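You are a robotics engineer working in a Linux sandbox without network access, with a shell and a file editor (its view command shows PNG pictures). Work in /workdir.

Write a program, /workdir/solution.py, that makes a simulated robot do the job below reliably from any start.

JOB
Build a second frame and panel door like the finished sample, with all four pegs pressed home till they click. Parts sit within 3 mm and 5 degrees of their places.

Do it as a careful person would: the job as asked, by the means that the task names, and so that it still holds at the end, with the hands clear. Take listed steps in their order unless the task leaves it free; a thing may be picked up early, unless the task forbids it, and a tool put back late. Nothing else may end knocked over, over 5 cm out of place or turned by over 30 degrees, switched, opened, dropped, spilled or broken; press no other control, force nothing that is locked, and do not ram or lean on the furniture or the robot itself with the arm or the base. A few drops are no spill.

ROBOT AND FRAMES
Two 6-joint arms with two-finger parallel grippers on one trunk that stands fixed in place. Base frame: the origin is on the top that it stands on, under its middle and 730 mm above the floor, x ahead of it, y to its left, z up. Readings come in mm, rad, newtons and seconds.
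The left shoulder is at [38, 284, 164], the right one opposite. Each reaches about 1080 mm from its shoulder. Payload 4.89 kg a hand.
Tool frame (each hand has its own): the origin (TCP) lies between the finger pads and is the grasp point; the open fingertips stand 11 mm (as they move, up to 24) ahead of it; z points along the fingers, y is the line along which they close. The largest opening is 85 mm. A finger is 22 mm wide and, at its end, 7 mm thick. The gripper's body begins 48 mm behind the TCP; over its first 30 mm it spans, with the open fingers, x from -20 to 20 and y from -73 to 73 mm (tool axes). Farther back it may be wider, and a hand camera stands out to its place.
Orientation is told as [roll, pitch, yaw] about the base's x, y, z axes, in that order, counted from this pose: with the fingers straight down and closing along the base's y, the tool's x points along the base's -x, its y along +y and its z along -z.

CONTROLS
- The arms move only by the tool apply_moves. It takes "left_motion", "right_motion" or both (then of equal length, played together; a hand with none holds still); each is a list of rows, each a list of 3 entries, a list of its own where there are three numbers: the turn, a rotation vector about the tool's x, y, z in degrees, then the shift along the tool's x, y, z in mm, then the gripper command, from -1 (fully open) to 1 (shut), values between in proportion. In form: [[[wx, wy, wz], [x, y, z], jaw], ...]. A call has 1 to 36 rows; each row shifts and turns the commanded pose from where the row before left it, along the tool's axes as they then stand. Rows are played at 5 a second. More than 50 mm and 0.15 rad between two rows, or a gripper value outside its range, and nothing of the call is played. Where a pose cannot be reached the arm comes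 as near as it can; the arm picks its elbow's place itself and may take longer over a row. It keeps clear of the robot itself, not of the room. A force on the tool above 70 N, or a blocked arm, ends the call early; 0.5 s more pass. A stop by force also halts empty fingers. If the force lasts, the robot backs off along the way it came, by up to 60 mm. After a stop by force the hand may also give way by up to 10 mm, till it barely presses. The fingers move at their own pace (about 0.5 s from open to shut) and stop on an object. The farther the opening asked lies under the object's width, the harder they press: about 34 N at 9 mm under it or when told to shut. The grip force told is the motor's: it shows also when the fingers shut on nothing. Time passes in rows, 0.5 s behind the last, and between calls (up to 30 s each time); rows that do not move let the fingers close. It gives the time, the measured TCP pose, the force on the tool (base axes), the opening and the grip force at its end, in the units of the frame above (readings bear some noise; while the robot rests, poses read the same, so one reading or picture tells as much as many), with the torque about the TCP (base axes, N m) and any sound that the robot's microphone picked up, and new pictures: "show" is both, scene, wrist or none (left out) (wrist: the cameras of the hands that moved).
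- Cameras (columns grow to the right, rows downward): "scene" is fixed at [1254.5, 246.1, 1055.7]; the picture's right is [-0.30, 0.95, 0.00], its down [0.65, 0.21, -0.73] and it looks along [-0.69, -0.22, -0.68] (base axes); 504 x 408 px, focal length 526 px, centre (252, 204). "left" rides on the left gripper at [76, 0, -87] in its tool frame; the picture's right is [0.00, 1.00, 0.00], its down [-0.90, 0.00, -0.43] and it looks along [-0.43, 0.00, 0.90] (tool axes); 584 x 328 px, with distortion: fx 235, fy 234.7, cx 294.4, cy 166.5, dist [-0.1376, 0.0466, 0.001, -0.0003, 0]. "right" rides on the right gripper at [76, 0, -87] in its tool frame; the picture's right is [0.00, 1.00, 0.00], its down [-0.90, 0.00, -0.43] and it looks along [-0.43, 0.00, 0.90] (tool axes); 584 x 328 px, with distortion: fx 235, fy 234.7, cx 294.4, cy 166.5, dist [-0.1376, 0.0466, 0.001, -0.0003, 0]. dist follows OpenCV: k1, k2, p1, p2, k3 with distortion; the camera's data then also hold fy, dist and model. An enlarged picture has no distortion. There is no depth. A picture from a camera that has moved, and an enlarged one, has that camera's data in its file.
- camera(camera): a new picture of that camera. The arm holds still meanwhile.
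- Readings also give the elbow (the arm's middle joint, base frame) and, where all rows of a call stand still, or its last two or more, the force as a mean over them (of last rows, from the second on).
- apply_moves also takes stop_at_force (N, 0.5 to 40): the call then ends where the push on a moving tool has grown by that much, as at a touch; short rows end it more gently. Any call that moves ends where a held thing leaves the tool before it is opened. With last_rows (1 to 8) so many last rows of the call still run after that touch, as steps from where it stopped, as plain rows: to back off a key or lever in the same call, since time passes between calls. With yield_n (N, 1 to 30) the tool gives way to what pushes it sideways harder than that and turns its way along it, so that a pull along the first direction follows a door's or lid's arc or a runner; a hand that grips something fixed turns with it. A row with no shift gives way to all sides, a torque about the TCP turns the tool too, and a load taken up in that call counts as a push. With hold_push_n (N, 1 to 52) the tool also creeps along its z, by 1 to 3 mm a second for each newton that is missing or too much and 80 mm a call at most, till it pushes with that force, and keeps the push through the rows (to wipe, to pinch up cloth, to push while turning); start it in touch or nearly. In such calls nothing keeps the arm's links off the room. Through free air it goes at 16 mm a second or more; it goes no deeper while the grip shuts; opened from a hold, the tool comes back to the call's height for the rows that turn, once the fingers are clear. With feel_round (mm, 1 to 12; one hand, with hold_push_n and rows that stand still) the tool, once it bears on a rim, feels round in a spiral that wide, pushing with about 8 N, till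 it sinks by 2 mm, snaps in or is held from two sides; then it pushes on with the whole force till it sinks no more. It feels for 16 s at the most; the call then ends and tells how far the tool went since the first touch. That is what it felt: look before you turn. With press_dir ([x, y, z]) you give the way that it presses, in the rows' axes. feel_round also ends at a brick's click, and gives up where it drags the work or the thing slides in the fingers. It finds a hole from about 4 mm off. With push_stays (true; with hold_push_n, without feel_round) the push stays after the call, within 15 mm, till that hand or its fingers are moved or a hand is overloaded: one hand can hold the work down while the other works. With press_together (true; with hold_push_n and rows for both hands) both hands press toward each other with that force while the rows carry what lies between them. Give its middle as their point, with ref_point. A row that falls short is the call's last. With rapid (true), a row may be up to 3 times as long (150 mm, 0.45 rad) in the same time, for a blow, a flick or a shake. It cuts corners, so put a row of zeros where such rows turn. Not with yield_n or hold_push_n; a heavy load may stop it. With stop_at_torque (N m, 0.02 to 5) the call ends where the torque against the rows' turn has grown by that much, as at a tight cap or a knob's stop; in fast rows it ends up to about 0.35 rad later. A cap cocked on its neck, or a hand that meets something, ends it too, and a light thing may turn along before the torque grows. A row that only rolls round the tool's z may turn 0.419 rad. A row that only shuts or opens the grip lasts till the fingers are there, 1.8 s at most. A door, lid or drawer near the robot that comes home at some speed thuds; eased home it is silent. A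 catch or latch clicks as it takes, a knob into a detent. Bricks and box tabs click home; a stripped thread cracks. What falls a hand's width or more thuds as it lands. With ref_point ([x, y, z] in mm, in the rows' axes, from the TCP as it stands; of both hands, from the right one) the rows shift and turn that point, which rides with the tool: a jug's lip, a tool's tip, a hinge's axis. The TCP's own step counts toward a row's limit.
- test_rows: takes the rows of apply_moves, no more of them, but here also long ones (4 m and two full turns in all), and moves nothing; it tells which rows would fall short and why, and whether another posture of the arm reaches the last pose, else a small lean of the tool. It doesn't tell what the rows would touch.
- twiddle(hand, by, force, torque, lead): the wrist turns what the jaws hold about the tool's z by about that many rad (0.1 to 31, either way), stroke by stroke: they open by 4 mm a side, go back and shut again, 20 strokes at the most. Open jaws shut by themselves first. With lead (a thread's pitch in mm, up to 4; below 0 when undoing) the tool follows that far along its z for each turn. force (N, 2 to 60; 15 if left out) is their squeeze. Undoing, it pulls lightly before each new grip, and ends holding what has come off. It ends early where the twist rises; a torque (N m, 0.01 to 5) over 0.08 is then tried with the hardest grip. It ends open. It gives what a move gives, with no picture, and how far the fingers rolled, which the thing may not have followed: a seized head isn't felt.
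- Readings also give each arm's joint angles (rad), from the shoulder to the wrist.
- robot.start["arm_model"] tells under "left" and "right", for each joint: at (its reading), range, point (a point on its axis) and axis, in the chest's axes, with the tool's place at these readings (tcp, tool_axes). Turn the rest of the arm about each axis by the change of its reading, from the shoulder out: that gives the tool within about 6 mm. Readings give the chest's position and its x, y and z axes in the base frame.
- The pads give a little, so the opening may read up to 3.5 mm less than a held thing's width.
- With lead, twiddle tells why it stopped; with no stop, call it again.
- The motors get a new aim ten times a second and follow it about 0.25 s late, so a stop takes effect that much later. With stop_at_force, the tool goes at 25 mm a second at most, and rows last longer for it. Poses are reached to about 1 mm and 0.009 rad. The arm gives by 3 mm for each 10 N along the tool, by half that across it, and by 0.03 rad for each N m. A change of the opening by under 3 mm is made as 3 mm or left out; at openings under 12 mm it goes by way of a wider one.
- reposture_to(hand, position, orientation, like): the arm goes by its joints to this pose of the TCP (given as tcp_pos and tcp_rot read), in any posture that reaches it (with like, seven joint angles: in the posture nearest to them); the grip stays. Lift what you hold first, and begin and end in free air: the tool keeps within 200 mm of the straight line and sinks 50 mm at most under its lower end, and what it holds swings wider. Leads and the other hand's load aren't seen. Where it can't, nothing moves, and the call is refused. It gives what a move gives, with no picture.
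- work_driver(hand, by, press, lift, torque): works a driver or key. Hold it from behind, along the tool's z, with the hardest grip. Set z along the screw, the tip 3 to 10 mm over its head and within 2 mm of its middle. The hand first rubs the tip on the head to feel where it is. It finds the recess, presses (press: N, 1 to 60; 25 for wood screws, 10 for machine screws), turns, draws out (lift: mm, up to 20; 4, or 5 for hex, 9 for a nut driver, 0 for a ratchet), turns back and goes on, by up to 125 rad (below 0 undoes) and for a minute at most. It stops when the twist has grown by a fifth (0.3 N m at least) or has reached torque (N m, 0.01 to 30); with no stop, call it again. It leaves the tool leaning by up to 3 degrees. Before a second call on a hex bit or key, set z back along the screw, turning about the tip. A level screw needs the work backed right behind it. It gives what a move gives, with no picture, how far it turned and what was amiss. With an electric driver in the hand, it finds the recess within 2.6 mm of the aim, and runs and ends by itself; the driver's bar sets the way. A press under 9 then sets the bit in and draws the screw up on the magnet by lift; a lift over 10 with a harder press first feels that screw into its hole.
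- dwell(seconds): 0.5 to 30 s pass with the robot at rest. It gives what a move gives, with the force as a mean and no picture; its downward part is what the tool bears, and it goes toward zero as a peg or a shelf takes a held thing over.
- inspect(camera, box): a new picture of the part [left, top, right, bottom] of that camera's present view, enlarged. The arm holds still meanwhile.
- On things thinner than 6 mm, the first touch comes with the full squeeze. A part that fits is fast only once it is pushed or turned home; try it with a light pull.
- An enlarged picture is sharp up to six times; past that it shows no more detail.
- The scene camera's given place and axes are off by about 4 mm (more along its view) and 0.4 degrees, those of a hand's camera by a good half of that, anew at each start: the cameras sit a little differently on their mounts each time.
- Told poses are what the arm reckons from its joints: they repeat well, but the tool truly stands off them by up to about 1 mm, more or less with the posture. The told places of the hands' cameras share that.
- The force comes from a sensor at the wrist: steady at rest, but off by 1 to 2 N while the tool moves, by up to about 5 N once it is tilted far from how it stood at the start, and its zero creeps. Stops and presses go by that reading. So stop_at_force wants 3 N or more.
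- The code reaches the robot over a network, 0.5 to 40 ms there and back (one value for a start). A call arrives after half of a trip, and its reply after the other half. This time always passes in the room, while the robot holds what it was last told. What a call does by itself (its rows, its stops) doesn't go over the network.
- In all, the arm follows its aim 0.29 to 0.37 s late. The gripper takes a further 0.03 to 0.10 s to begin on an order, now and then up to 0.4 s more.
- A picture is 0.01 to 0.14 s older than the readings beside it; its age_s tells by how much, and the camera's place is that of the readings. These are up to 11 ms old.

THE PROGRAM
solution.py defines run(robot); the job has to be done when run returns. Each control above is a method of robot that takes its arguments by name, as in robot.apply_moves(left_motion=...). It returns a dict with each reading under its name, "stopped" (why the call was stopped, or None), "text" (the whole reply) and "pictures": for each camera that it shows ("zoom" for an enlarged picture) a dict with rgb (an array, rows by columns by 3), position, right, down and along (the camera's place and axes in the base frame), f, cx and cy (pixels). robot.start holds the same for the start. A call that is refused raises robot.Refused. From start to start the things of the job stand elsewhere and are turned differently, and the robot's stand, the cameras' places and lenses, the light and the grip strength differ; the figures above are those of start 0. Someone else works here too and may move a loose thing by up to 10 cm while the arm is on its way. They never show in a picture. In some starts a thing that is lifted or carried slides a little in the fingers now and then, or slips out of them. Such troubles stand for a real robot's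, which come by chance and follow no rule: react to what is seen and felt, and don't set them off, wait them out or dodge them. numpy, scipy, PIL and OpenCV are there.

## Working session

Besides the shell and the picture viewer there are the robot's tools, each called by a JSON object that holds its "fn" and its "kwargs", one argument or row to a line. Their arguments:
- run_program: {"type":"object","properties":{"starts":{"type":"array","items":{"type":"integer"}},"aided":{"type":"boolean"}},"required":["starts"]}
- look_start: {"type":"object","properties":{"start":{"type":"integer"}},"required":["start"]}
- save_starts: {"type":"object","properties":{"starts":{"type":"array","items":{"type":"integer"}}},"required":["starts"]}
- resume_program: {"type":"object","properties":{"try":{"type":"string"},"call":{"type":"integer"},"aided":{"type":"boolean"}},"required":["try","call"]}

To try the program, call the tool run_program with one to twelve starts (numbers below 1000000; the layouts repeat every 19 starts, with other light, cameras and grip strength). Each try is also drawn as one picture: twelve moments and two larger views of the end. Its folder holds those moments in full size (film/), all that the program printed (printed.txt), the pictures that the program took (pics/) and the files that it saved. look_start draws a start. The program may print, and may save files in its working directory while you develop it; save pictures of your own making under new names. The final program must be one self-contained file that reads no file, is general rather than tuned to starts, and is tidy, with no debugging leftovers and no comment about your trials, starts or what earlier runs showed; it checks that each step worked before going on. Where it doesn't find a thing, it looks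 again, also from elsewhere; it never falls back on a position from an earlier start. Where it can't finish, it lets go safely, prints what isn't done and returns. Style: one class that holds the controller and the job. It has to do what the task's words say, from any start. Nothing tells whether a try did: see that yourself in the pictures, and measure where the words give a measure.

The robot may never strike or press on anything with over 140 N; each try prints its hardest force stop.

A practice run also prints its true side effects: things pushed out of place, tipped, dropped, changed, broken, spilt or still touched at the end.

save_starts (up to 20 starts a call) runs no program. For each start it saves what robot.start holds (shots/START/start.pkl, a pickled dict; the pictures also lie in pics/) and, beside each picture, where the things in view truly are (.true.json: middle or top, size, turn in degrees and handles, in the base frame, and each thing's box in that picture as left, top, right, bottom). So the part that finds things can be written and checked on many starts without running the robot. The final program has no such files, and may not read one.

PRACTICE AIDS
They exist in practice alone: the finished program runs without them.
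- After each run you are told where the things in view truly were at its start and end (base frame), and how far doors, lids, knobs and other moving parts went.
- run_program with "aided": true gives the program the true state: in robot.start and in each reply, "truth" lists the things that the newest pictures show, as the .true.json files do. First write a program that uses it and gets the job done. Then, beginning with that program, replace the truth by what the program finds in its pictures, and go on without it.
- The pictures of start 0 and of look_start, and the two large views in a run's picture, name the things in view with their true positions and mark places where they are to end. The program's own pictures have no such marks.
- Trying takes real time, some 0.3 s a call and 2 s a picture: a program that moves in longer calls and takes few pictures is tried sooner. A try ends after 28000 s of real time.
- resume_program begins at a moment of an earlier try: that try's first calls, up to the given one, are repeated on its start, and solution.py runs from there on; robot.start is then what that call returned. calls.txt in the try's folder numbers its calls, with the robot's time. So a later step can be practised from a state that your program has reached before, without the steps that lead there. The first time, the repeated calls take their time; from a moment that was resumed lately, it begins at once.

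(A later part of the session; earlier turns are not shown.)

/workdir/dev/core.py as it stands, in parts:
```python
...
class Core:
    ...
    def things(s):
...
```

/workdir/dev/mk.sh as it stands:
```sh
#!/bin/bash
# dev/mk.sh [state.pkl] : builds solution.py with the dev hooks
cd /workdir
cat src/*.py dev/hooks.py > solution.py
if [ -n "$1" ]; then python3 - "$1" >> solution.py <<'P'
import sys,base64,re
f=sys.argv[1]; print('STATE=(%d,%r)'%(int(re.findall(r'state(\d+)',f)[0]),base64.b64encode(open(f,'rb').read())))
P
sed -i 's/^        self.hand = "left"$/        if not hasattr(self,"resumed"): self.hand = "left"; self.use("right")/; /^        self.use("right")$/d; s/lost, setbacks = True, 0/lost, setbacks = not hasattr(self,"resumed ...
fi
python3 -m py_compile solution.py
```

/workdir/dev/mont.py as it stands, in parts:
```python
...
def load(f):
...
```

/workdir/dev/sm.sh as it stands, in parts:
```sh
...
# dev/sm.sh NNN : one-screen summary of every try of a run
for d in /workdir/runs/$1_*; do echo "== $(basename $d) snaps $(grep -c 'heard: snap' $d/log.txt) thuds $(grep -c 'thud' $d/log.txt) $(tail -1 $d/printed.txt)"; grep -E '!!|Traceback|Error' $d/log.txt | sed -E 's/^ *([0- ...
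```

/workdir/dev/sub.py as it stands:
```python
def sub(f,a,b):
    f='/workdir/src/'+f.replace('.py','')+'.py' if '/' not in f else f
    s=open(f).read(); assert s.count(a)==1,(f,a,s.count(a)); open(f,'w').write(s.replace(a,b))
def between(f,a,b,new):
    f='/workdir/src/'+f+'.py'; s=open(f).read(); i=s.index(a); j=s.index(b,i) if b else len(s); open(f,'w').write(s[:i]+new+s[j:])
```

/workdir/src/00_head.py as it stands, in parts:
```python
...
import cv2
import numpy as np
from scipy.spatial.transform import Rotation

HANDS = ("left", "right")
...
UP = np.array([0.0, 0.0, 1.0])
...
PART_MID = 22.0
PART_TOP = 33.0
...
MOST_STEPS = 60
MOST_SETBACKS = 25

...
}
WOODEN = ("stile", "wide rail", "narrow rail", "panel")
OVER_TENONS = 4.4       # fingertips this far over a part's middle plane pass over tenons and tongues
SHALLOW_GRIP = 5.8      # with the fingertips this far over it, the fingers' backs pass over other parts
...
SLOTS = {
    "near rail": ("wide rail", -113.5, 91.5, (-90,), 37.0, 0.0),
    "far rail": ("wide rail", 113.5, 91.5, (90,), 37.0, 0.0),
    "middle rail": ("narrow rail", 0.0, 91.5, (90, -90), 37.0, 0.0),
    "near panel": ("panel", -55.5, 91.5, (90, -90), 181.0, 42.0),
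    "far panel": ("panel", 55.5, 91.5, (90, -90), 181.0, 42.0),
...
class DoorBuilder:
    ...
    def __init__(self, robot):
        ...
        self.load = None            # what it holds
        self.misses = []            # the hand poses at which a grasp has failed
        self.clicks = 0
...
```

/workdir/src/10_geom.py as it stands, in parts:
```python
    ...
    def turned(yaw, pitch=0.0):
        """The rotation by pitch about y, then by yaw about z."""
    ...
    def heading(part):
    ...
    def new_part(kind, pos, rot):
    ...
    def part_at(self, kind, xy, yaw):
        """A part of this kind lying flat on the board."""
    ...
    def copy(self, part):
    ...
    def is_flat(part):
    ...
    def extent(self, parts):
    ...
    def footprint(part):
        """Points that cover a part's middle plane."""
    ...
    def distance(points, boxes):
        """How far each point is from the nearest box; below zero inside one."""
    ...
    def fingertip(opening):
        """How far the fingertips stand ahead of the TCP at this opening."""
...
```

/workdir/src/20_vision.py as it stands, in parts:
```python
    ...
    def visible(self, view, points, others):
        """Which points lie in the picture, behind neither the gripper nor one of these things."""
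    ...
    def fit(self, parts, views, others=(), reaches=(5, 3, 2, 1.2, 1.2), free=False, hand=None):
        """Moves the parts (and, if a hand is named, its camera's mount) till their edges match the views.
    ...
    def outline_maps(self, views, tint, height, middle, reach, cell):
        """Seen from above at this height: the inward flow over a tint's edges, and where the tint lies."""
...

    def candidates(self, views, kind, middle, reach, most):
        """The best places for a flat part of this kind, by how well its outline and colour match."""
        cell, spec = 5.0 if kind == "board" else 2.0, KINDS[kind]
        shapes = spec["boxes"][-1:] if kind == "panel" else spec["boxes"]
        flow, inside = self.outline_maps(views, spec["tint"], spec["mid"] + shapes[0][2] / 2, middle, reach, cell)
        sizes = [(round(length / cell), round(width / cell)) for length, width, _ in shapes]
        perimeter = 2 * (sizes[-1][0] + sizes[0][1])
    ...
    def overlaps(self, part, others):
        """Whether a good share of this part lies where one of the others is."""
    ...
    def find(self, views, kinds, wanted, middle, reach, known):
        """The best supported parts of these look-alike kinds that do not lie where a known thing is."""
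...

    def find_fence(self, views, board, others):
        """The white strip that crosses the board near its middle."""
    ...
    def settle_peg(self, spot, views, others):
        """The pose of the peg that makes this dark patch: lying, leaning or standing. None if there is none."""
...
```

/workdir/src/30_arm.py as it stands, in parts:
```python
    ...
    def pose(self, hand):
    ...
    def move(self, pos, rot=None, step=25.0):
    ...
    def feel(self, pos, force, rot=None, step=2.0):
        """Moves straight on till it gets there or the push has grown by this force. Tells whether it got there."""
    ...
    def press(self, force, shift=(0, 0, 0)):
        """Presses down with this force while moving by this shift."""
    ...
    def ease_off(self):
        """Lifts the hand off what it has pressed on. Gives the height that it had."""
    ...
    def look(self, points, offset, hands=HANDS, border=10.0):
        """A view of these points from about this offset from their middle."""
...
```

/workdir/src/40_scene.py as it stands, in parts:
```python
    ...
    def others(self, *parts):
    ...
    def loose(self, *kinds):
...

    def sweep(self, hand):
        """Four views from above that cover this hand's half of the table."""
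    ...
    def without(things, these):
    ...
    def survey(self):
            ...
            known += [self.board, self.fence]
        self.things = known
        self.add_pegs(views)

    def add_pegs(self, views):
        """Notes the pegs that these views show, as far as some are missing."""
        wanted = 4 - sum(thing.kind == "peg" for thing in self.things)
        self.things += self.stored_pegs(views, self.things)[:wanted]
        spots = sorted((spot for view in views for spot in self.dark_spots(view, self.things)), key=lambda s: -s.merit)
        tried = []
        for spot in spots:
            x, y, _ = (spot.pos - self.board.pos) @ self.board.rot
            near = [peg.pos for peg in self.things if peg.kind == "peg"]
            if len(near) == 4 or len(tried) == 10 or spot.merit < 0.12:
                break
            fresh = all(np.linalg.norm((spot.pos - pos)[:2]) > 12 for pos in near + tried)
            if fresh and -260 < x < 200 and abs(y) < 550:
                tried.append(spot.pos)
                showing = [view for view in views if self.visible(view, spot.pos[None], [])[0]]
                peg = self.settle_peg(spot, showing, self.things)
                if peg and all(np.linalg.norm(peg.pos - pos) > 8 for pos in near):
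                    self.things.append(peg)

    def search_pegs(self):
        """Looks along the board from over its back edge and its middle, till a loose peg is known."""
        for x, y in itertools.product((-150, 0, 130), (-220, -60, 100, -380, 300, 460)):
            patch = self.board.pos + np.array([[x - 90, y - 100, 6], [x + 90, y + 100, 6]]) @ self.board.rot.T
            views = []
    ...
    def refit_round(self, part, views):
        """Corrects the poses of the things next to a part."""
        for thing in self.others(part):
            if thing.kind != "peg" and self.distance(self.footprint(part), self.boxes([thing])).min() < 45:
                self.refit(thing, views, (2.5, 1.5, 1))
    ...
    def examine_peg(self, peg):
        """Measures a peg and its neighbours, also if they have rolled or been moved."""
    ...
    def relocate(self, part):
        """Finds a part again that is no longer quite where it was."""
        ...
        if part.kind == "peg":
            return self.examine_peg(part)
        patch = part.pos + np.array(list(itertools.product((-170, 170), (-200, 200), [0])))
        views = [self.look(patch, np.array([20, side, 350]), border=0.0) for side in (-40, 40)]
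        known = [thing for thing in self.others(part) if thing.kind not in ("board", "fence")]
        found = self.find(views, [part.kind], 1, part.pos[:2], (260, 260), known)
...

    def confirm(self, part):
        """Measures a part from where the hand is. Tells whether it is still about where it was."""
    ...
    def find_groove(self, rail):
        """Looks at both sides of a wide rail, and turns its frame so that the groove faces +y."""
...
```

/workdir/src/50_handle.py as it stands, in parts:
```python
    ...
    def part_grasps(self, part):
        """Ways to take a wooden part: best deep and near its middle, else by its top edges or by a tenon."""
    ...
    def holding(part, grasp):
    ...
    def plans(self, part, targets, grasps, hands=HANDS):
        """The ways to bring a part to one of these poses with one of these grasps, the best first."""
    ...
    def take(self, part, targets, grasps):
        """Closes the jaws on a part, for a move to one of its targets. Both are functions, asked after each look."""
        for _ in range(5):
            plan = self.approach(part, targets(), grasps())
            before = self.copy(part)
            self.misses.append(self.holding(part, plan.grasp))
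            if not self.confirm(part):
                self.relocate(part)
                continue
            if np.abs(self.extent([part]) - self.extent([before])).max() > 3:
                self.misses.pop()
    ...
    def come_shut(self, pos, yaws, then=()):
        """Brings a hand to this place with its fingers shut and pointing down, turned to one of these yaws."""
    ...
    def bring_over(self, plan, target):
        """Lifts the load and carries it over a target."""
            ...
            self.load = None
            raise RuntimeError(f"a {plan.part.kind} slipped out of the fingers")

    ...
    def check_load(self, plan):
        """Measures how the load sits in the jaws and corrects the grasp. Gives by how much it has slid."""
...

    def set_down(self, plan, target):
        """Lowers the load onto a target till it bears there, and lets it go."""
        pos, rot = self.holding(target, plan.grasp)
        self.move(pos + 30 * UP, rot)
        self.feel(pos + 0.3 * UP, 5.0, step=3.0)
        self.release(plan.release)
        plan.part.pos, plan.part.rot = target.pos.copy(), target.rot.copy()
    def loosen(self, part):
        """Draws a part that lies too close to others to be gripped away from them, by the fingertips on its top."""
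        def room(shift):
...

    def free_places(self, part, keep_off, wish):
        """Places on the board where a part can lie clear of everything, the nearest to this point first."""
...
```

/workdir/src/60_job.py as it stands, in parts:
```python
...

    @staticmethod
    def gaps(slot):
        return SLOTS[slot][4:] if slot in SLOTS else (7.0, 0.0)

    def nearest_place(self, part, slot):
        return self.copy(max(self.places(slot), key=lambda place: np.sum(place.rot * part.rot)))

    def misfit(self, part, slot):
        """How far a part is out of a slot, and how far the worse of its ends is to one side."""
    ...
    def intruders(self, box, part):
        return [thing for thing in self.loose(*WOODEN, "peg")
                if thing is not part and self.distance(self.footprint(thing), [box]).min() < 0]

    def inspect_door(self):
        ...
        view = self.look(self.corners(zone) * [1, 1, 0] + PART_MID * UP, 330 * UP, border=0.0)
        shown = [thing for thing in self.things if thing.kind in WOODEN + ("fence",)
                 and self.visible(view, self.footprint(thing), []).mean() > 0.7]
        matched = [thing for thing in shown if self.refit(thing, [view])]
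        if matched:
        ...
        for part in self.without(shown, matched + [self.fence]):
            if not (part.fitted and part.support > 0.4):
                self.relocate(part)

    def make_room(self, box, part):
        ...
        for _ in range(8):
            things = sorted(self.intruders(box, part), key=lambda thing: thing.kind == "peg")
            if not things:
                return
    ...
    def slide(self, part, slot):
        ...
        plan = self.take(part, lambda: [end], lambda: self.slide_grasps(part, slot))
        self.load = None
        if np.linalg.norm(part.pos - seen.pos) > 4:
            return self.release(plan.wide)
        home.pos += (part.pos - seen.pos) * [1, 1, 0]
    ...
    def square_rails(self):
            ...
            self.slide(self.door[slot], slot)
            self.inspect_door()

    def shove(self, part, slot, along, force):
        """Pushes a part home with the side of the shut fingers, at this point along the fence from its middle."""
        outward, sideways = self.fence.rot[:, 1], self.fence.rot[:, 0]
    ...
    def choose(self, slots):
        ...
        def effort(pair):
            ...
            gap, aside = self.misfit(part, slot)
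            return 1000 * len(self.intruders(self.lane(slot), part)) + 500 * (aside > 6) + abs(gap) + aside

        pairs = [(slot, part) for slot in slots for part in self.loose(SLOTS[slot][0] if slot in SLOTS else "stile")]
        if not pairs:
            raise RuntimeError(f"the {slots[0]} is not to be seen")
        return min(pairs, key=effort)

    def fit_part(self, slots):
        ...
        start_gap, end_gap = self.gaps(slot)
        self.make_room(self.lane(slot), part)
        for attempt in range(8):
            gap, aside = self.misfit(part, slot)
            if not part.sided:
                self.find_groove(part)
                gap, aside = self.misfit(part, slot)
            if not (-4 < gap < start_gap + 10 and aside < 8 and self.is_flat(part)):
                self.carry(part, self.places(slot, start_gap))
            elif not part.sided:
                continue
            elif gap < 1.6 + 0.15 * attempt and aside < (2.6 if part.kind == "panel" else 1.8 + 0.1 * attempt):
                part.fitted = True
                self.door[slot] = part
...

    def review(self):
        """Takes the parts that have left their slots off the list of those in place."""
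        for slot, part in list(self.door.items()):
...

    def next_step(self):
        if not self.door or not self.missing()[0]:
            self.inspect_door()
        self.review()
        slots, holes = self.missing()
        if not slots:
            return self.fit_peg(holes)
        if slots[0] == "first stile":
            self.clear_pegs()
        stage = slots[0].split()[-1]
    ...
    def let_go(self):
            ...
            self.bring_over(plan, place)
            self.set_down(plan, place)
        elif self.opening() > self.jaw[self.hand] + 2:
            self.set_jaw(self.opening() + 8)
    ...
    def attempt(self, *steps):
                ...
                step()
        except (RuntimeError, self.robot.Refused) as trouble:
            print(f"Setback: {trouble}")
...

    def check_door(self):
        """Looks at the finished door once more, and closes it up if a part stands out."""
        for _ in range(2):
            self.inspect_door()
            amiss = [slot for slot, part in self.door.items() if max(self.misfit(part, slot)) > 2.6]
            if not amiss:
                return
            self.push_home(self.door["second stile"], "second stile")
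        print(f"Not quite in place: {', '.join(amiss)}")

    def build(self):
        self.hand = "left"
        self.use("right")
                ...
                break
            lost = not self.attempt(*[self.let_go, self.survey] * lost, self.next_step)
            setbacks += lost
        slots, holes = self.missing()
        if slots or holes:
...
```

View /workdir/dev/m.png

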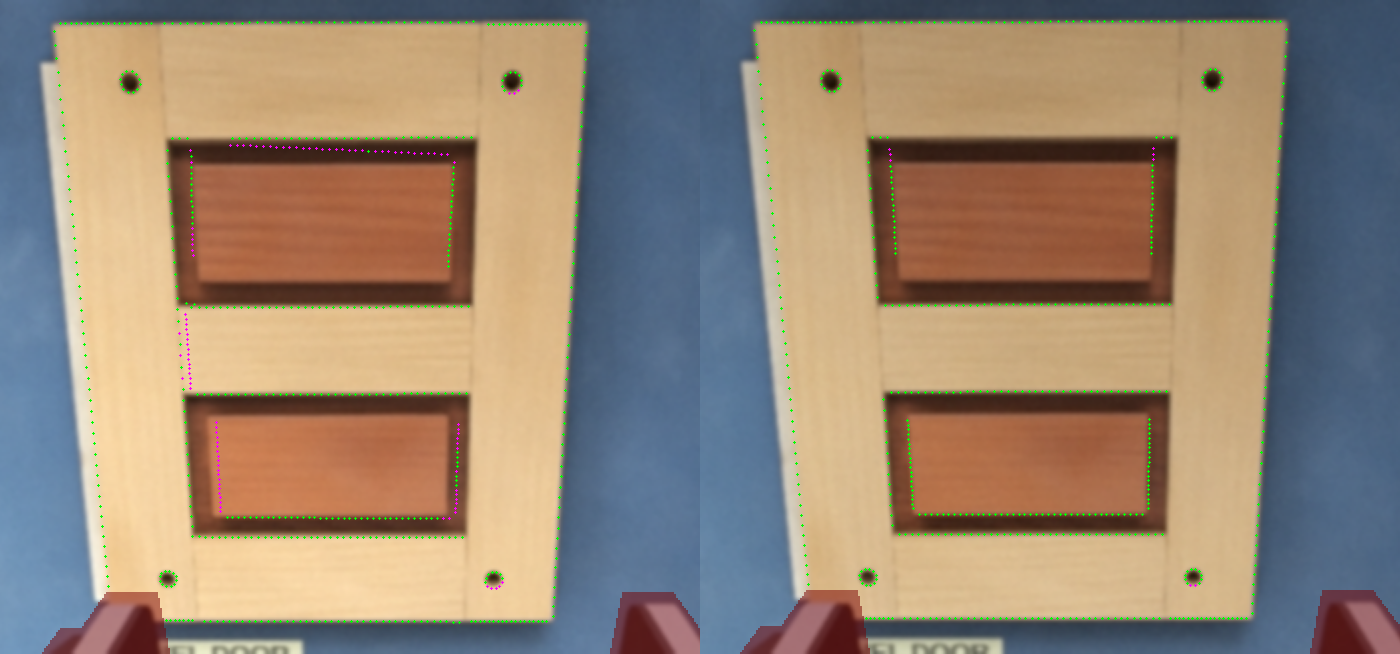

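```bash
cd /workdir && W=170 dev/lg.sh 038_start41 | awk '$1>=64 && $1<=400' | grep -v -E '^[0-9]+ <(sample|board|fence)|contrast|examined' | cut -c1-170 | awk '$1>=200' | head -60
```

```text
223 <block 231.6 -271.8 20.0 y-90.2 s0.92> 
223 <stile 348.2 397.7 y179.9 s1.00> d[0.2 -0.3 0.0] y-90
223 <stile 365.2 -119.1 y-0.1 s1.00> d[0.2 -1.1 0.0] y90
223 <wide rail 459.4 -239.9 y88.5 s0.91> d[-0.6 0.1 0.0] y89
223 <wide rail 323.1 -272.4 y-90.2 s0.91> d[-0.9 -0.4 0.0] y-90
223 <narrow rail 395.4 -279.1 y-90.0 s0.86> d[-0.6 -1.1 0.0] y-90
223 <panel 412.1 266.9 y-90.1 s0.90> d[0.1 -1.1 -0.0] y90
223 <panel 211.1 202.4 y-55.8 s0.80> d[0.1 -0.6 0.0] y125
223 <peg 277.3 299.3 15.8 y-179.5 t3.0 s0.84> d[-0.7 -0.7 0.8] y104
223 <peg 331.8 273.7 15.8 y178.8 t3.0 s0.93> d[-0.2 -0.3 0.8] y-104
223 <peg 201.3 -319.3 11.8 y-89.5 t20.2 s0.56> d[-2.7 0.7 -3.2] y-166
223 choose (far rail <wide rail 459.4 -239.9 y88.5 s0.91>)
223 misfit far rail [-212.0 21.5]
223 carry <wide rail 459.4 -239.9 y88.5 s0.91> (<wide rail 479.0 9.1 y89.9>)
238 load slid 1.50
246 door first :<stile 364.6 -117.8 y-0.1 s0.93>d[-0.4 0.2 0.0] y90
246 misfit far rail [35.2 1.6]
246 slide <wide rail 479.7 8.7 y90.0 s0.94> far rail
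262 feel [478.5 -57.5 37.2] 7 STOP [-0.4 1.2 0.0] F [-0.3 1.5 0.2]
267 door first :<stile 363.9 -117.8 y-0.1 s0.95>d[-1.1 0.2 0.0] y90
267 misfit far rail [-0.8 0.5]
267 choose (middle rail <narrow rail 394.7 -279.8 y-90.1 s1.00>)
267 misfit middle rail [-253.5 31.2]
267 carry <narrow rail 394.7 -279.8 y-90.1 s1.00> (<narrow rail 364.0 10.7 y89.9> <narrow rail 364.0 10.7 y-90.1>)
282 load slid 1.44
290 door first :<stile 363.8 -117.7 y-0.0 s0.92>d[-1.2 0.3 0.0] y90 far ra:[-0.9 0.6]
290 misfit middle rail [39.1 1.5]
290 slide <narrow rail 365.2 12.8 y-90.2 s1.00> middle rail
304 feel [364.3 -57.4 38.4] 7 ok [-0.2 1.8 0.1] F [-0.2 3.4 0.3]
309 door first :<stile 364.2 -117.8 y-0.2 s0.92>d[0.2 0.2 0.0] y90 far ra:[-0.4 0.2]
309 misfit middle rail [-0.5 0.4]
309 choose (near rail <wide rail 322.9 -271.5 y-90.1 s1.00>)
309 misfit near rail [-245.5 72.8]
317 groove True <wide rail 323.8 -273.0 y-90.0 s0.97> d[-0.2 -1.0 0.0] y-90
317 misfit near rail [-247.0 73.9]
317 carry <wide rail 323.8 -273.0 y-90.0 s0.97> (<wide rail 251.2 11.2 y-90.2>)
331 robot: ['stopped in row 8 (left hand): the held thing left the tool; ']
331 !! a move was stopped: stopped in row 8 (left hand): the held thing left the tool; the commanded pose is now the measured one
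331 survey
357 <block 231.6 -271.8 20.0 y-90.2 s0.92> 
357 <stile 348.1 397.7 y179.9 s0.98> d[0.1 -0.3 0.0] y-90
357 <stile 364.2 -117.8 y-0.2> d[0.2 0.2 0.0] y90
357 <wide rail 478.0 -27.1 y89.9 s0.95> d[0.0 -0.1 0.0] y90
357 <narrow rail 364.3 -26.7 y-90.2 s1.00> d[0.3 -0.7 0.0] y-90
357 <panel 412.1 266.7 y-90.1 s0.89> d[0.1 -1.3 -0.0] y90
357 <panel 211.2 202.3 y-55.5 s0.80> d[0.2 -0.7 0.0] y125
357 <peg 277.5 299.4 15.8 y-179.7 t3.0 s0.94> d[-0.5 -0.6 0.8] y104
357 <peg 331.9 273.7 15.8 y179.3 t3.0 s0.98> d[-0.1 -0.3 0.8] y-104
357 <peg 201.8 -318.5 11.7 y-92.4 t26.8 s0.50> d[-2.2 1.5 -3.3] y-166
357 <peg 162.1 -258.0 4.8 y-73.2 t3.0 s0.83> d[-0.9 0.0 -0.2] y17
357 !! the near rail is not to be seen
357 survey
383 <block 231.6 -271.8 20.0 y-90.2 s0.92> 
383 <stile 348.3 397.6 y180.0 s0.98> d[0.3 -0.4 0.0] y-90
383 <stile 364.2 -117.8 y-0.2> d[0.2 0.2 0.0] y90
383 <wide rail 478.0 -27.1 y89.9 s0.95> d[0.0 -0.1 0.0] y90
383 <narrow rail 364.3 -26.7 y-90.2 s1.00> d[0.3 -0.7 0.0] y-90
383 <panel 412.2 266.7 y-90.2 s0.89> d[0.2 -1.3 -0.0] y90
383 <panel 211.2 202.3 y-55.8 s0.80> d[0.2 -0.7 0.0] y125
383 <peg 277.5 299.1 15.8 y-179.7 t3.0 s0.89> d[-0.5 -0.9 0.8] y104
```

```bash
cd /workdir && grep -E " snap " runs/038_start41/log.txt | awk '$1>=331 && $1<=357' ; python3 - <<'P'
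import pickle
for n in range(76,86):
    d=pickle.load(open('/workdir/runs/038_start41/v%03d.pkl'%n,'rb'))
    print(n,[(t['centre'],t['yaw'],t['tilt']) for t in d['truth'] if 'wide' in t['name']])
P
for d in runs/03[0458]_*; do grep -E "relocated <(stile|wide|narrow|panel)|left the tool|confirm False <(stile|wide|narrow|panel)" $d/log.txt | grep -v robot: | awk -v d=${d#runs/} '{ $2=""; print d,$0}' | sed 's/a move was stopped: stopped in //; s/; the commanded.*//' | cut -c1-120 | head -8; done | head -90
```

```text
 334   493    snap 79 left eye [519.9 110.3 428.4] f362
 337   495    snap 80 left eye [519.8 389.3 428.6] f361
 340   496    snap 81 left eye [419.8 378.8 428.5] f361
 343   498    snap 82 left eye [359.6 108.7 427.6] f360
 348   504    snap 83 right eye [520.3 -112.4 428.6] f362
 351   506    snap 84 right eye [519.7 -392.8 430.0] f364
 354   507    snap 85 right eye [419.8 -382.2 429.6] f362
 357   509    snap 86 right eye [360.5 -111.7 428.6] f362
76 [([478.0, -27.0, 22.0], 90.0, 0), ([324.0, -272.0, 22.0], -90.0, 0)]
77 [([478.0, -27.0, 22.0], 90.0, 0), ([324.0, -272.0, 22.0], -90.0, 0)]
78 [([478.0, -27.0, 22.0], 90.0, 0), ([324.0, -272.0, 22.0], -90.0, 0)]
79 [([478.0, -27.0, 22.0], 90.0, 0), ([295.0, -158.0, 39.0], -90.0, 15)]
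80 [([478.0, -27.0, 22.0], 90.0, 0), ([295.0, -158.0, 39.0], -90.0, 15)]
81 [([478.0, -27.0, 22.0], 90.0, 0), ([295.0, -158.0, 39.0], -90.0, 15)]
82 [([478.0, -27.0, 22.0], 90.0, 0), ([295.0, -158.0, 39.0], -90.0, 15)]
83 [([478.0, -27.0, 22.0], 90.0, 0), ([295.0, -158.0, 39.0], -90.0, 15)]
84 [([478.0, -27.0, 22.0], 90.0, 0), ([295.0, -158.0, 39.0], -90.0, 15)]
85 [([478.0, -27.0, 22.0], 90.0, 0), ([295.0, -158.0, 39.0], -90.0, 15)]
030_start1 305  confirm False <panel 304.2 253.6 22.0 y-90.1 s0.04> d[55.2 -80.4 -0.0] y-91
030_start1 311  relocated <panel 249.0 333.8 22.0 y-90.7 s0.04> d[-0.0 -0.2 -0.0] y-91
030_start1 482  !! row 7 (left hand): the held thing left the tool
030_start2 175  !! row 5 (right hand): the held thing left the tool
030_start2 285  !! row 6 (left hand): the held thing left the tool
030_start2 361  !! row 14 (right hand): the held thing left the tool
030_start4 153  confirm False <narrow rail 472.2 -272.4 22.0 y58.1 s0.06> d[56.2 0.6 0.0] y56
030_start4 157  relocated <narrow rail 413.3 -273.3 22.0 y56.0 s0.06> d[-0.7 -0.3 0.0] y56
034_start11 142  confirm False <wide rail 471.3 111.6 22.0 y90.2 s0.31> d[0.3 -53.4 -0.0] y90
034_start11 147  relocated <wide rail 469.6 163.4 22.0 y-89.8 s0.31> d[-1.4 -1.6 -0.0] y90
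034_start12 193  !! row 5 (right hand): the held thing left the tool
034_start12 318  !! row 11 (left hand): the held thing left the tool
034_start12 713  !! row 5 (left hand): the held thing left the tool
034_start17 60  !! row 14 (left hand): the held thing left the tool
034_start17 191  confirm False <narrow rail 364.1 110.6 22.0 y-90.2 s0.05> d[-38.9 -67.4 0.0] y89
034_start17 195  relocated <narrow rail 403.2 178.2 22.0 y-90.8 s0.05> d[0.2 0.2 0.0] y89
034_start17 387  !! row 6 (left hand): the held thing left the tool
034_start8 198  !! row 5 (right hand): the held thing left the tool
034_start8 265  !! row 5 (right hand): the held thing left the tool
034_start8 343  !! row 5 (right hand): the held thing left the tool
034_start8 620  !! row 9 (left hand): the held thing left the tool
035_start0 194  confirm False <stile 366.2 -109.9 22.0 y0.0 s0.21> d[52.2 -5.9 -0.0] y90
035_start0 200  relocated <stile 315.1 -103.1 22.0 y0.1 s0.21> d[1.1 0.9 0.0] y90
035_start0 271  !! row 5 (left hand): the held thing left the tool
035_start0 509  !! row 5 (right hand): the held thing left the tool
035_start11 364  confirm False <stile 347.2 497.8 22.0 y180.0 s0.07> d[16.2 63.8 0.0] y-91
035_start11 371  relocated <stile 330.0 433.0 22.0 y179.2 s0.07> d[-1.0 -1.0 0.0] y-91
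035_start13 143  relocated <stile 395.8 54.4 22.0 y0.1 s0.00> d[-1.2 0.4 -0.0] y90
035_start13 211  relocated <narrow rail 360.7 79.5 22.0 y-89.6 s0.03> d[-0.3 -1.5 0.0] y90
035_start21 87  relocated <stile 348.7 -12.8 22.0 y0.3 s0.94> d[0.7 0.2 0.0] y90
035_start21 138  !! row 5 (left hand): the held thing left the tool
035_start36 233  relocated <wide rail 419.0 -179.6 22.0 y-83.4 s0.06> d[-0.0 -0.6 -0.0] y97
038_start41 197  !! row 5 (left hand): the held thing left the tool
038_start41 331  !! row 8 (left hand): the held thing left the tool
038_start45 154  !! row 5 (left hand): the held thing left the tool
038_start47 73  relocated <stile 325.9 25.4 22.0 y167.6 s0.54> d[-1.1 -0.6 0.0] y-102
038_start47 565  relocated <panel 307.4 72.5 21.7 y-90.0 t0.9 s0.55> d[-0.6 -0.5 -0.3] y-90
038_start47 578  relocated <panel 305.5 82.6 22.3 y-90.1 t2.5 s0.55> d[-0.5 -0.4 0.3] y-90
038_start47 591  relocated <panel 306.3 72.4 22.0 y-90.1 s0.55> d[-0.7 -0.6 0.0] y-90
038_start50 81  !! row 11 (left hand): the held thing left the tool
038_start50 138  confirm False <wide rail 416.3 -153.9 22.0 y-106.8 s0.10> d[-49.7 31.1 -0.0] y-107
038_start50 145  relocated <wide rail 466.2 -185.6 22.0 y73.1 s0.10> d[0.2 -0.6 -0.0] y-107
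038_start50 186  !! row 5 (right hand): the held thing left the tool
038_start54 126  relocated <stile 407.1 11.8 22.0 y-0.2 s0.02> d[0.1 0.8 0.0] y90
038_start54 238  confirm False <wide rail 521.5 102.6 22.0 y89.9 s0.27> d[48.5 20.6 0.0] y90
038_start54 245  relocated <wide rail 471.8 83.8 22.0 y-89.7 s0.27> d[-1.2 1.8 0.0] y90
038_start54 265  confirm False <wide rail 472.6 111.5 22.0 y89.9 s0.00> d[148.6 283.5 0.0] y-90
```

```bash
cd /workdir && python3 dev/vv.py -d 038_start41:83,86; W=170 dev/lg.sh 038_start41 324 332
```

```text
325 trim err [0.5 0.4 0.3] 0.24
326 feel [323.0 -273.9 37.5] 5 ok [0.4 0.1 0.1] F [-0.9 -0.9 -0.8]
327 jaw 46.50 46.4 F [-0.8, -1.0, -0.9]
328 jaw 33.00 44.9 F [-0.7, -0.7, -0.8]
331 robot: ['stopped in row 8 (left hand): the held thing left the tool; ']
331 !! a move was stopped: stopped in row 8 (left hand): the held thing left the tool; the commanded pose is now the measured one
331 let_go
331 survey
```

View /workdir/dev/m.png

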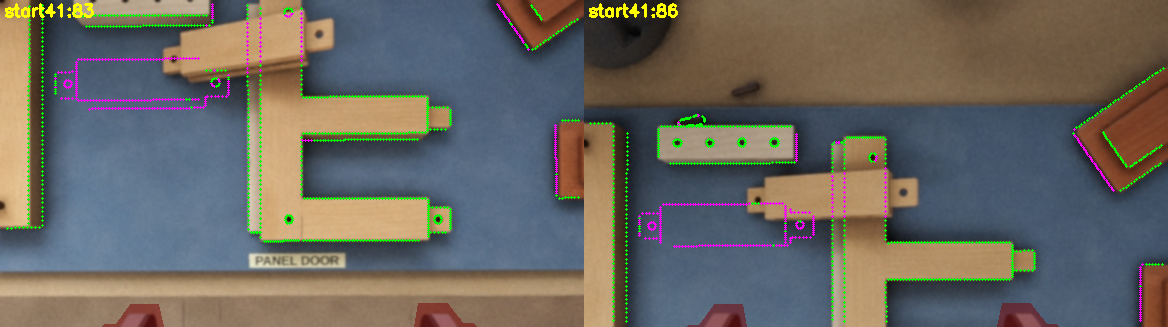

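```bash
cd /workdir && rm -rf dev/src_bak_038 && cp -r src dev/src_bak_038 && cat > /tmp/e5.py <<'P'
import sys; sys.path.insert(0,'/workdir/dev')
from sub import *
sub('00_head','''import numpy as np
''','''import numpy as np
from scipy.optimize import linprog
''')
sub('00_head','''WOODEN = ("stile", "wide rail", "narrow rail", "panel")
''','''PARTS_LIST = {"stile": 2, "wide rail": 2, "narrow rail": 1, "panel": 2}
WOODEN = tuple(PARTS_LIST)
''')
sub('00_head','MOST_SETBACKS = 25','MOST_SETBACKS = 8       # in a row')
sub('00_head','''        self.misses = [] ''','''        self.fall = None            # where a load was last lost
        self.misses = [] ''')
# ---- geometry
sub('10_geom','''    @staticmethod
    def hidden(points''','''    def resting(self, part, others):
        """A flat part as it would come to rest at its place, on the table and on these things."""
        points = self.footprint(part)
        floor = np.zeros(len(points))
        for middle, rot, half in self.boxes(others):
            local = (points - middle) @ rot
            top = points[:, 2] + (half[2] - local[:, 2]) / max(rot[2, 2], 0.5)
            floor = np.maximum(floor, top * np.all(np.abs(local[:, :2]) < half[:2], axis=1))
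        floor += np.where(self.distance(points, self.boxes([part])[:1]) < 0.01, 11, 3)
        plane = (points - part.pos) @ part.rot + UP
        rise_x, rise_y, height = linprog(UP, -plane, -floor, bounds=(None, None)).x
        tilt = Rotation.from_rotvec(np.arctan([rise_y, -rise_x, 0])).as_matrix()
        return self.new_part(part.kind, [*part.pos[:2], height], part.rot @ tilt)

    @staticmethod
    def hidden(points''')
# ---- vision
sub('20_vision','''    def candidates(self, views, kind, middle, reach, most):
        """The best places for a flat part of this kind, by how well its outline and colour match."""''','''    def candidates(self, views, kind, middle, reach, most, lift=0.0):
        """The best places for a flat part of this kind, this far over the board, by its outline and colour."""''')
sub('20_vision','''        flow, inside = self.outline_maps(views, spec["tint"], spec["mid"] + shapes[0][2] / 2, middle, reach, cell)
''','''        top = spec["mid"] + shapes[0][2] / 2 + lift
        flow, inside = self.outline_maps(views, spec["tint"], top, middle, reach, cell)
''')
sub('20_vision','''    def find_fence(self''','''    def find_fallen(self, views, kind, middle, reach, known):
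        """The well supported poses of a part of this kind that lies on known things."""
        guesses = [guess for view, lift in itertools.product(views, (5, 20))
                   for guess in self.candidates([view], kind, middle, reach, 6, lift)]
        found = []
        for guess, turn in itertools.product(guesses, (0, 180) if kind == "stile" else (0,)):
            part = self.resting(self.part_at(kind, guess.pos, self.heading(guess) + turn), known)
            if not self.is_flat(part):
                found.append(self.fit([part], views, known, (8, 7, 6, 5, 4, 3, 2, 1.5, 1.2, 1.2), free=True))
        return [part for part in found if part.support > 0.45 and not self.overlaps(part, known)]

    def find_fence(self''')
# ---- scene
sub('40_scene','''    def sweep(self, hand):''','''    def joined(self, part):
        """Whether a wooden part is stuck into another, or another into it."""
        return any(self.distance(self.footprint(first), self.boxes([second])).min() < -3.5
                   for other in self.others(part) if other.kind in WOODEN
                   for first, second in ((part, other), (other, part)))

    def unfit(self, part):
        """Takes a part off the list of those in place, and with the first stile all the others."""
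        gone = list(self.door.values()) if self.door.get("first stile") is part else [part]
        self.door = {slot: thing for slot, thing in self.door.items() if self.without([thing], gone)}
        for thing in gone:
            thing.fitted = False

    def sweep(self, hand):''')
sub('40_scene','''        self.things = known
        self.add_pegs(views)
''','''        self.things = known
        self.complete_parts()
        self.add_pegs(views)

    def find_near(self, kind, place, known):
        """Looks at the patch round a place from two sides. Gives the part of this kind that is there, or None."""
        patch = np.array([*place[:2], PART_MID]) + np.array(list(itertools.product((-170, 170), (-200, 200), [0])))
        views = [self.look(patch, np.array([20, side, 350]), border=0.0) for side in (-60, 60)]
        found = self.find(views, [kind], 1, place[:2], (260, 260), known)
        if not found or found[0].support < 0.8 or not self.is_flat(found[0]):
            found += self.find_fallen(views, kind, place[:2], (260, 260), known)
        return max((part for part in found if part.support > 0.58), key=lambda part: part.support, default=None)

    def complete_parts(self):
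        """Takes a closer look at the parts that have shown poorly, and searches for those that have not shown."""
        doubtful = [part for part in self.loose(*WOODEN) if part.support < 0.7]
        self.things = self.others(*doubtful)
        for kind, count in PARTS_LIST.items():
            places = [part.pos for part in doubtful if part.kind == kind] + [self.fall] * (self.fall is not None)
            places += [self.board.pos + [x, y, 0] for y in (0, 200, -200, 400, -400) for x in (-60, 80)]
            while sum(thing.kind == kind for thing in self.things) < count:
                if not places:
                    raise RuntimeError(f"a {kind} is not to be seen")
                part = self.find_near(kind, places.pop(0), self.things)
                self.things += [part] if part else []
''')
sub('40_scene','''                peg = self.settle_peg(spot, showing, self.things)
''','''                peg = showing and self.settle_peg(spot, showing, self.things)
''')
sub('40_scene','''        """Corrects the poses of the things next to a part."""
        for thing in self.others(part):
''','''        """Corrects the poses of the things next to a part, but for the door's."""
        for thing in self.others(part, *self.door.values()):
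''')
between('40_scene','''        patch = part.pos + np.array(list(itertools.product((-170''','''    def confirm(self''','''        found = self.find_near(part.kind, part.pos, self.others(part))
        if not found:
            self.unfit(part)
            raise RuntimeError(f"a {part.kind} is not where it was seen")
        parallel = found.rot[:, 0] @ part.rot[:, 0]
        if part.kind != "stile" and parallel < 0:
            found.rot = found.rot @ self.turned(180)
        part.sided = found.sided or part.sided and abs(parallel) > 0.95 and np.linalg.norm(found.pos - part.pos) < 20
        part.pos, part.rot, part.support = found.pos, found.rot, found.support

''')
# ---- handling
sub('50_handle','''        """Closes the jaws on a part, for a move to one of its targets. Both are functions, asked after each look."""
        for _ in range(5):
            plan''','''        """Closes the jaws on a part, for a move to one of its targets. Both are functions, asked after each look.

        Gives the plan, or None if a wooden part has turned out to lie elsewhere, so that all is to be thought over.
        """
        expected = self.copy(part)
        for _ in range(5):
            if part.kind != "peg" and np.abs(self.extent([part]) - self.extent([expected])).max() > 12:
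                return None
            plan''')
sub('50_handle','''    def set_down(self, plan, target):
        """Lowers the load onto a target till it bears there, and lets it go."""
        pos, rot = self.holding(target, plan.grasp)
        self.move(pos + 30 * UP, rot)
        self.feel(pos + 0.3 * UP, 5.0, step=3.0)
''','''    def set_down(self, plan, target, leeway):
        """Lowers the load onto a target and lets it go, unless it bears on something more than leeway above it."""
        pos, rot = self.holding(target, plan.grasp)
        self.move(pos + 30 * UP, rot)
        self.feel(pos + 0.3 * UP, 5.0, step=3.0)
        if self.pose(self.hand)[0][2] > pos[2] + leeway:
            raise RuntimeError(f"something lies where a {plan.part.kind} is to go")
''')
between('50_handle','''        """Draws a part that lies too close''','''    def free_places''','''        """Draws a part that is joined to others, or too near them to be gripped, away by the fingertips on its top."""
        def room(shift):
            gaps = self.distance(self.footprint(part) + shift, self.boxes(self.others(part, self.board, self.fence)))
            return min(gaps.min(), 20) + np.minimum(gaps, 25).mean() - abs(part.pos + shift - self.board.pos)[0] / 20

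        for _ in range(5):
            joined = self.joined(part)
            if not joined and next(self.plans(part, [part], self.part_grasps(part)), None):
                return
            length, turn = (40, 90) if joined else (20, 15)
            shift = max((length * self.turned(self.heading(part) + yaw)[:, 0] for yaw in range(0, 360, turn)), key=room)
            top = part.pos + (PART_TOP - PART_MID + self.fingertip(0)) * UP
            self.come_shut(top + 15 * UP, self.heading(part) + np.arange(0, 360, 90), [top, top + shift])
            self.feel(top - 4 * UP, 4.0)
            self.press(8.0, shift)
            self.ease_off()
            part.pos = part.pos + shift / 2
            self.relocate(part)
        raise RuntimeError(f"a {part.kind} does not come free")

    def carry(self, part, targets):
        """Picks a part up and lays it down at one of these poses, unless it turns out to have been moved."""
        if part.kind != "peg":
            self.loosen(part)
        grasps = self.peg_grasps if part.kind == "peg" else self.part_grasps
        plan = self.take(part, lambda: targets, lambda: grasps(part))
        if plan:
            self.bring_over(plan, plan.target)
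            if part.kind != "peg":
                self.check_load(plan)
            self.set_down(plan, plan.target, 9.0)
            if not self.confirm(part):
                self.relocate(part)

''')
sub('50_handle','''            self.examine_peg(part)
        self.loosen(part)
''','''            self.examine_peg(part)
        else:
            self.loosen(part)
''')
sub('50_handle','''            self.load = None
            raise RuntimeError(f"a {plan.part.kind} slipped''','''            raise RuntimeError(f"a {plan.part.kind} slipped''')
# ---- job
sub('60_job','''        return [thing for thing in self.loose(*WOODEN, "peg")
                if thing is not part and self.distance(self.footprint(thing), [box]).min() < 0]
''','''        """The loose things but this part that reach into a box, and the wooden ones that lie on others."""
        return [thing for thing in self.without(self.loose(*WOODEN, "peg"), [part])
                if self.distance(self.footprint(thing), [box]).min() < 0 or self.is_raised(thing)]
''')
sub('10_geom','''    @staticmethod
    def boxes(parts):''','''    @staticmethod
    def is_raised(part):
        return part.kind in WOODEN and part.pos[2] > PART_MID + 4

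    @staticmethod
    def boxes(parts):''')
between('60_job','''        shown = [thing for thing in self.things if thing.kind in WOODEN + ("fence",)''','''        matched =''','''        for slot, part in self.door.items():
            if part.kind == "panel":
                place = self.nearest_place(part, slot)
                part.pos, part.rot = place.pos, place.rot
        shown = [thing for thing in self.things if thing.kind in WOODEN + ("fence",)
                 and self.visible(view, self.footprint(thing) + 12 * UP, self.others(thing)).mean() > 0.7]
''')
sub('60_job','''            if not (part.fitted and part.support > 0.4):
                self.relocate(part)
''','''            if not (part.fitted and part.support > 0.4 or self.enclosed(part)):
                self.relocate(part)

    def enclosed(self, part):
        """Whether a part is held in the closed frame."""
        return part.fitted and part.kind != "stile" and "second stile" in self.door

    def review(self):
        """Takes the parts that have left their slots off the list of those in place. Tells whether any has."""
        count = len(self.door)
        pinned = [thing.hole[0] for thing in self.things if thing.hole]
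        for slot, part in reversed(list(self.door.items())):
            gap, aside = self.misfit(part, slot)
            held = slot in pinned or self.enclosed(part) or slot == "first stile" and self.joined(part)
            if not held and (not self.is_flat(part) or abs(gap) > 7 or aside > (7 if part.kind == "stile" else 14)):
                self.unfit(part)
        return len(self.door) < count
''')
sub('60_job','''key=lambda thing: thing.kind == "peg")
            if not things''','''key=lambda thing: (thing.kind == "peg", -thing.pos[2]))
            if not things''')
sub('60_job','''        self.load = None
        if np.linalg.norm(part.pos - seen.pos) > 4:
''','''        if not plan:
            return None
        self.load = None
        if np.linalg.norm(part.pos - seen.pos) > 4:
''')
sub('60_job','''            return 1000 * len(self.intruders(self.lane(slot), part)) + 500 * (aside > 6) + abs(gap) + aside

        pairs = [(slot, part) for slot in slots for part in self.loose(SLOTS[slot][0] if slot in SLOTS else "stile")]
        if not pairs:
            raise RuntimeError(f"the {slots[0]} is not to be seen")
        return''','''            return 1000 * len(self.intruders(self.lane(slot), part)) + 500 * (aside > 6) + abs(gap) + aside

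        pairs = [(slot, part) for slot in slots for part in self.loose(SLOTS[slot][0] if slot in SLOTS else "stile")]
        return''')
between('60_job','''        self.make_room(self.lane(slot), part)
        for attempt''','''                part.fitted = True''','''        for attempt in range(8):
            self.make_room(self.lane(slot), part)
            if not part.sided:
                self.find_groove(part)
            gap, aside = self.misfit(part, slot)
            if not (-4 < gap < start_gap + 10 and aside < (14 if self.joined(part) else 8) and self.is_flat(part)):
                self.carry(part, self.places(slot, start_gap))
            elif not part.sided:
                continue
            elif gap < 1.6 + 0.15 * attempt and (part.kind == "panel" or aside < 1.8 + 0.1 * attempt):
''')
sub('60_job','''            self.inspect_door()
        raise RuntimeError(f"the {slot} does not go home")''','''            self.inspect_door()
            if self.review():
                return
        raise RuntimeError(f"the {slot} does not go home")''')
between('60_job','''    def review(self):
        """Takes the parts that have left their slots off the list of those in place."""''','''        slots, holes = self.missing()
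        if not slots:''','''    def next_step(self):
        self.review()
''')
sub('60_job','''        if not slots:
            return self.fit_peg(holes)
''','''        if not slots:
            self.fit_peg(holes)
            return self.inspect_door()
''')
sub('60_job','''            self.set_down(plan, place)
        elif''','''            self.set_down(plan, place, math.inf)
        elif plan:
            self.fall = self.aim[self.hand][0]
        elif''')
sub('60_job','except (RuntimeError, self.robot.Refused)','except (RuntimeError, ValueError, self.robot.Refused)')
sub('60_job','''            lost = not self.attempt(*[self.let_go, self.survey] * lost, self.next_step)
            setbacks += lost
''','''            lost = not self.attempt(*[self.let_go, self.survey, self.inspect_door] * lost, self.next_step)
            setbacks = setbacks + 1 if lost else 0
''')
between('60_job','''    def check_door(self)''','''    def build(self)''','''    def check_door(self):
        """Closes the finished door up once more if a part stands out, and tells of one that still does."""
        def amiss():
            return [slot for slot, part in self.door.items() if slot in SLOTS and max(self.misfit(part, slot)) > 2.8]

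        if amiss():
            self.push_home(self.door["second stile"], "second stile")
            self.inspect_door()
        if amiss():
            print(f"Not quite in place: {', '.join(amiss())}")

''')
P
python3 /tmp/e5.py && dev/mk.sh && awk 'length>120{print FILENAME":"FNR": "length}' src/*.py; sed -n '/def let_go/,/def attempt/p' src/60_job.py; sed -n '/def make_room/,/def clear_pegs/p' src/60_job.py
```

```text
    def let_go(self):
        """Puts back whatever is held and lifts the hand clear."""
        plan = self.load
        if plan and self.grips(plan):
            plan.release, place = plan.wide, self.copy(plan.part)
            if place.kind == "peg" and abs(self.slope(place)) > 45:
                free = self.free_places(plan.part, [self.area(*DOOR_SPANS)], place.pos)
                targets = [self.laid_like(place, spot) for spot in itertools.islice(free, 12)]
                place = getattr(next(self.plans(place, targets, [plan.grasp], [self.hand]), None), "target", place)
            self.bring_over(plan, place)
            self.set_down(plan, place, math.inf)
        elif plan:
            self.fall = self.aim[self.hand][0]
        elif self.opening() > self.jaw[self.hand] + 2:
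            self.set_jaw(self.opening() + 8)
        self.load = None
        self.rise()

    def attempt(self, *steps):
    def make_room(self, box, part):
        """Moves loose things other than this part out of a box, and out of the whole work area if it can."""
        for _ in range(8):
            things = sorted(self.intruders(box, part), key=lambda thing: (thing.kind == "peg", -thing.pos[2]))
            if not things:
                return
            for thing, keep_off in itertools.product(things, (self.area(*WORK_SPANS), box)):
                try:
                    self.put_aside(thing, [keep_off, box])
                    break
                except RuntimeError:
                    if self.load or self.without([thing], self.things):
                        raise
        raise RuntimeError("the way into the door cannot be cleared")

    def clear_pegs(self):
```

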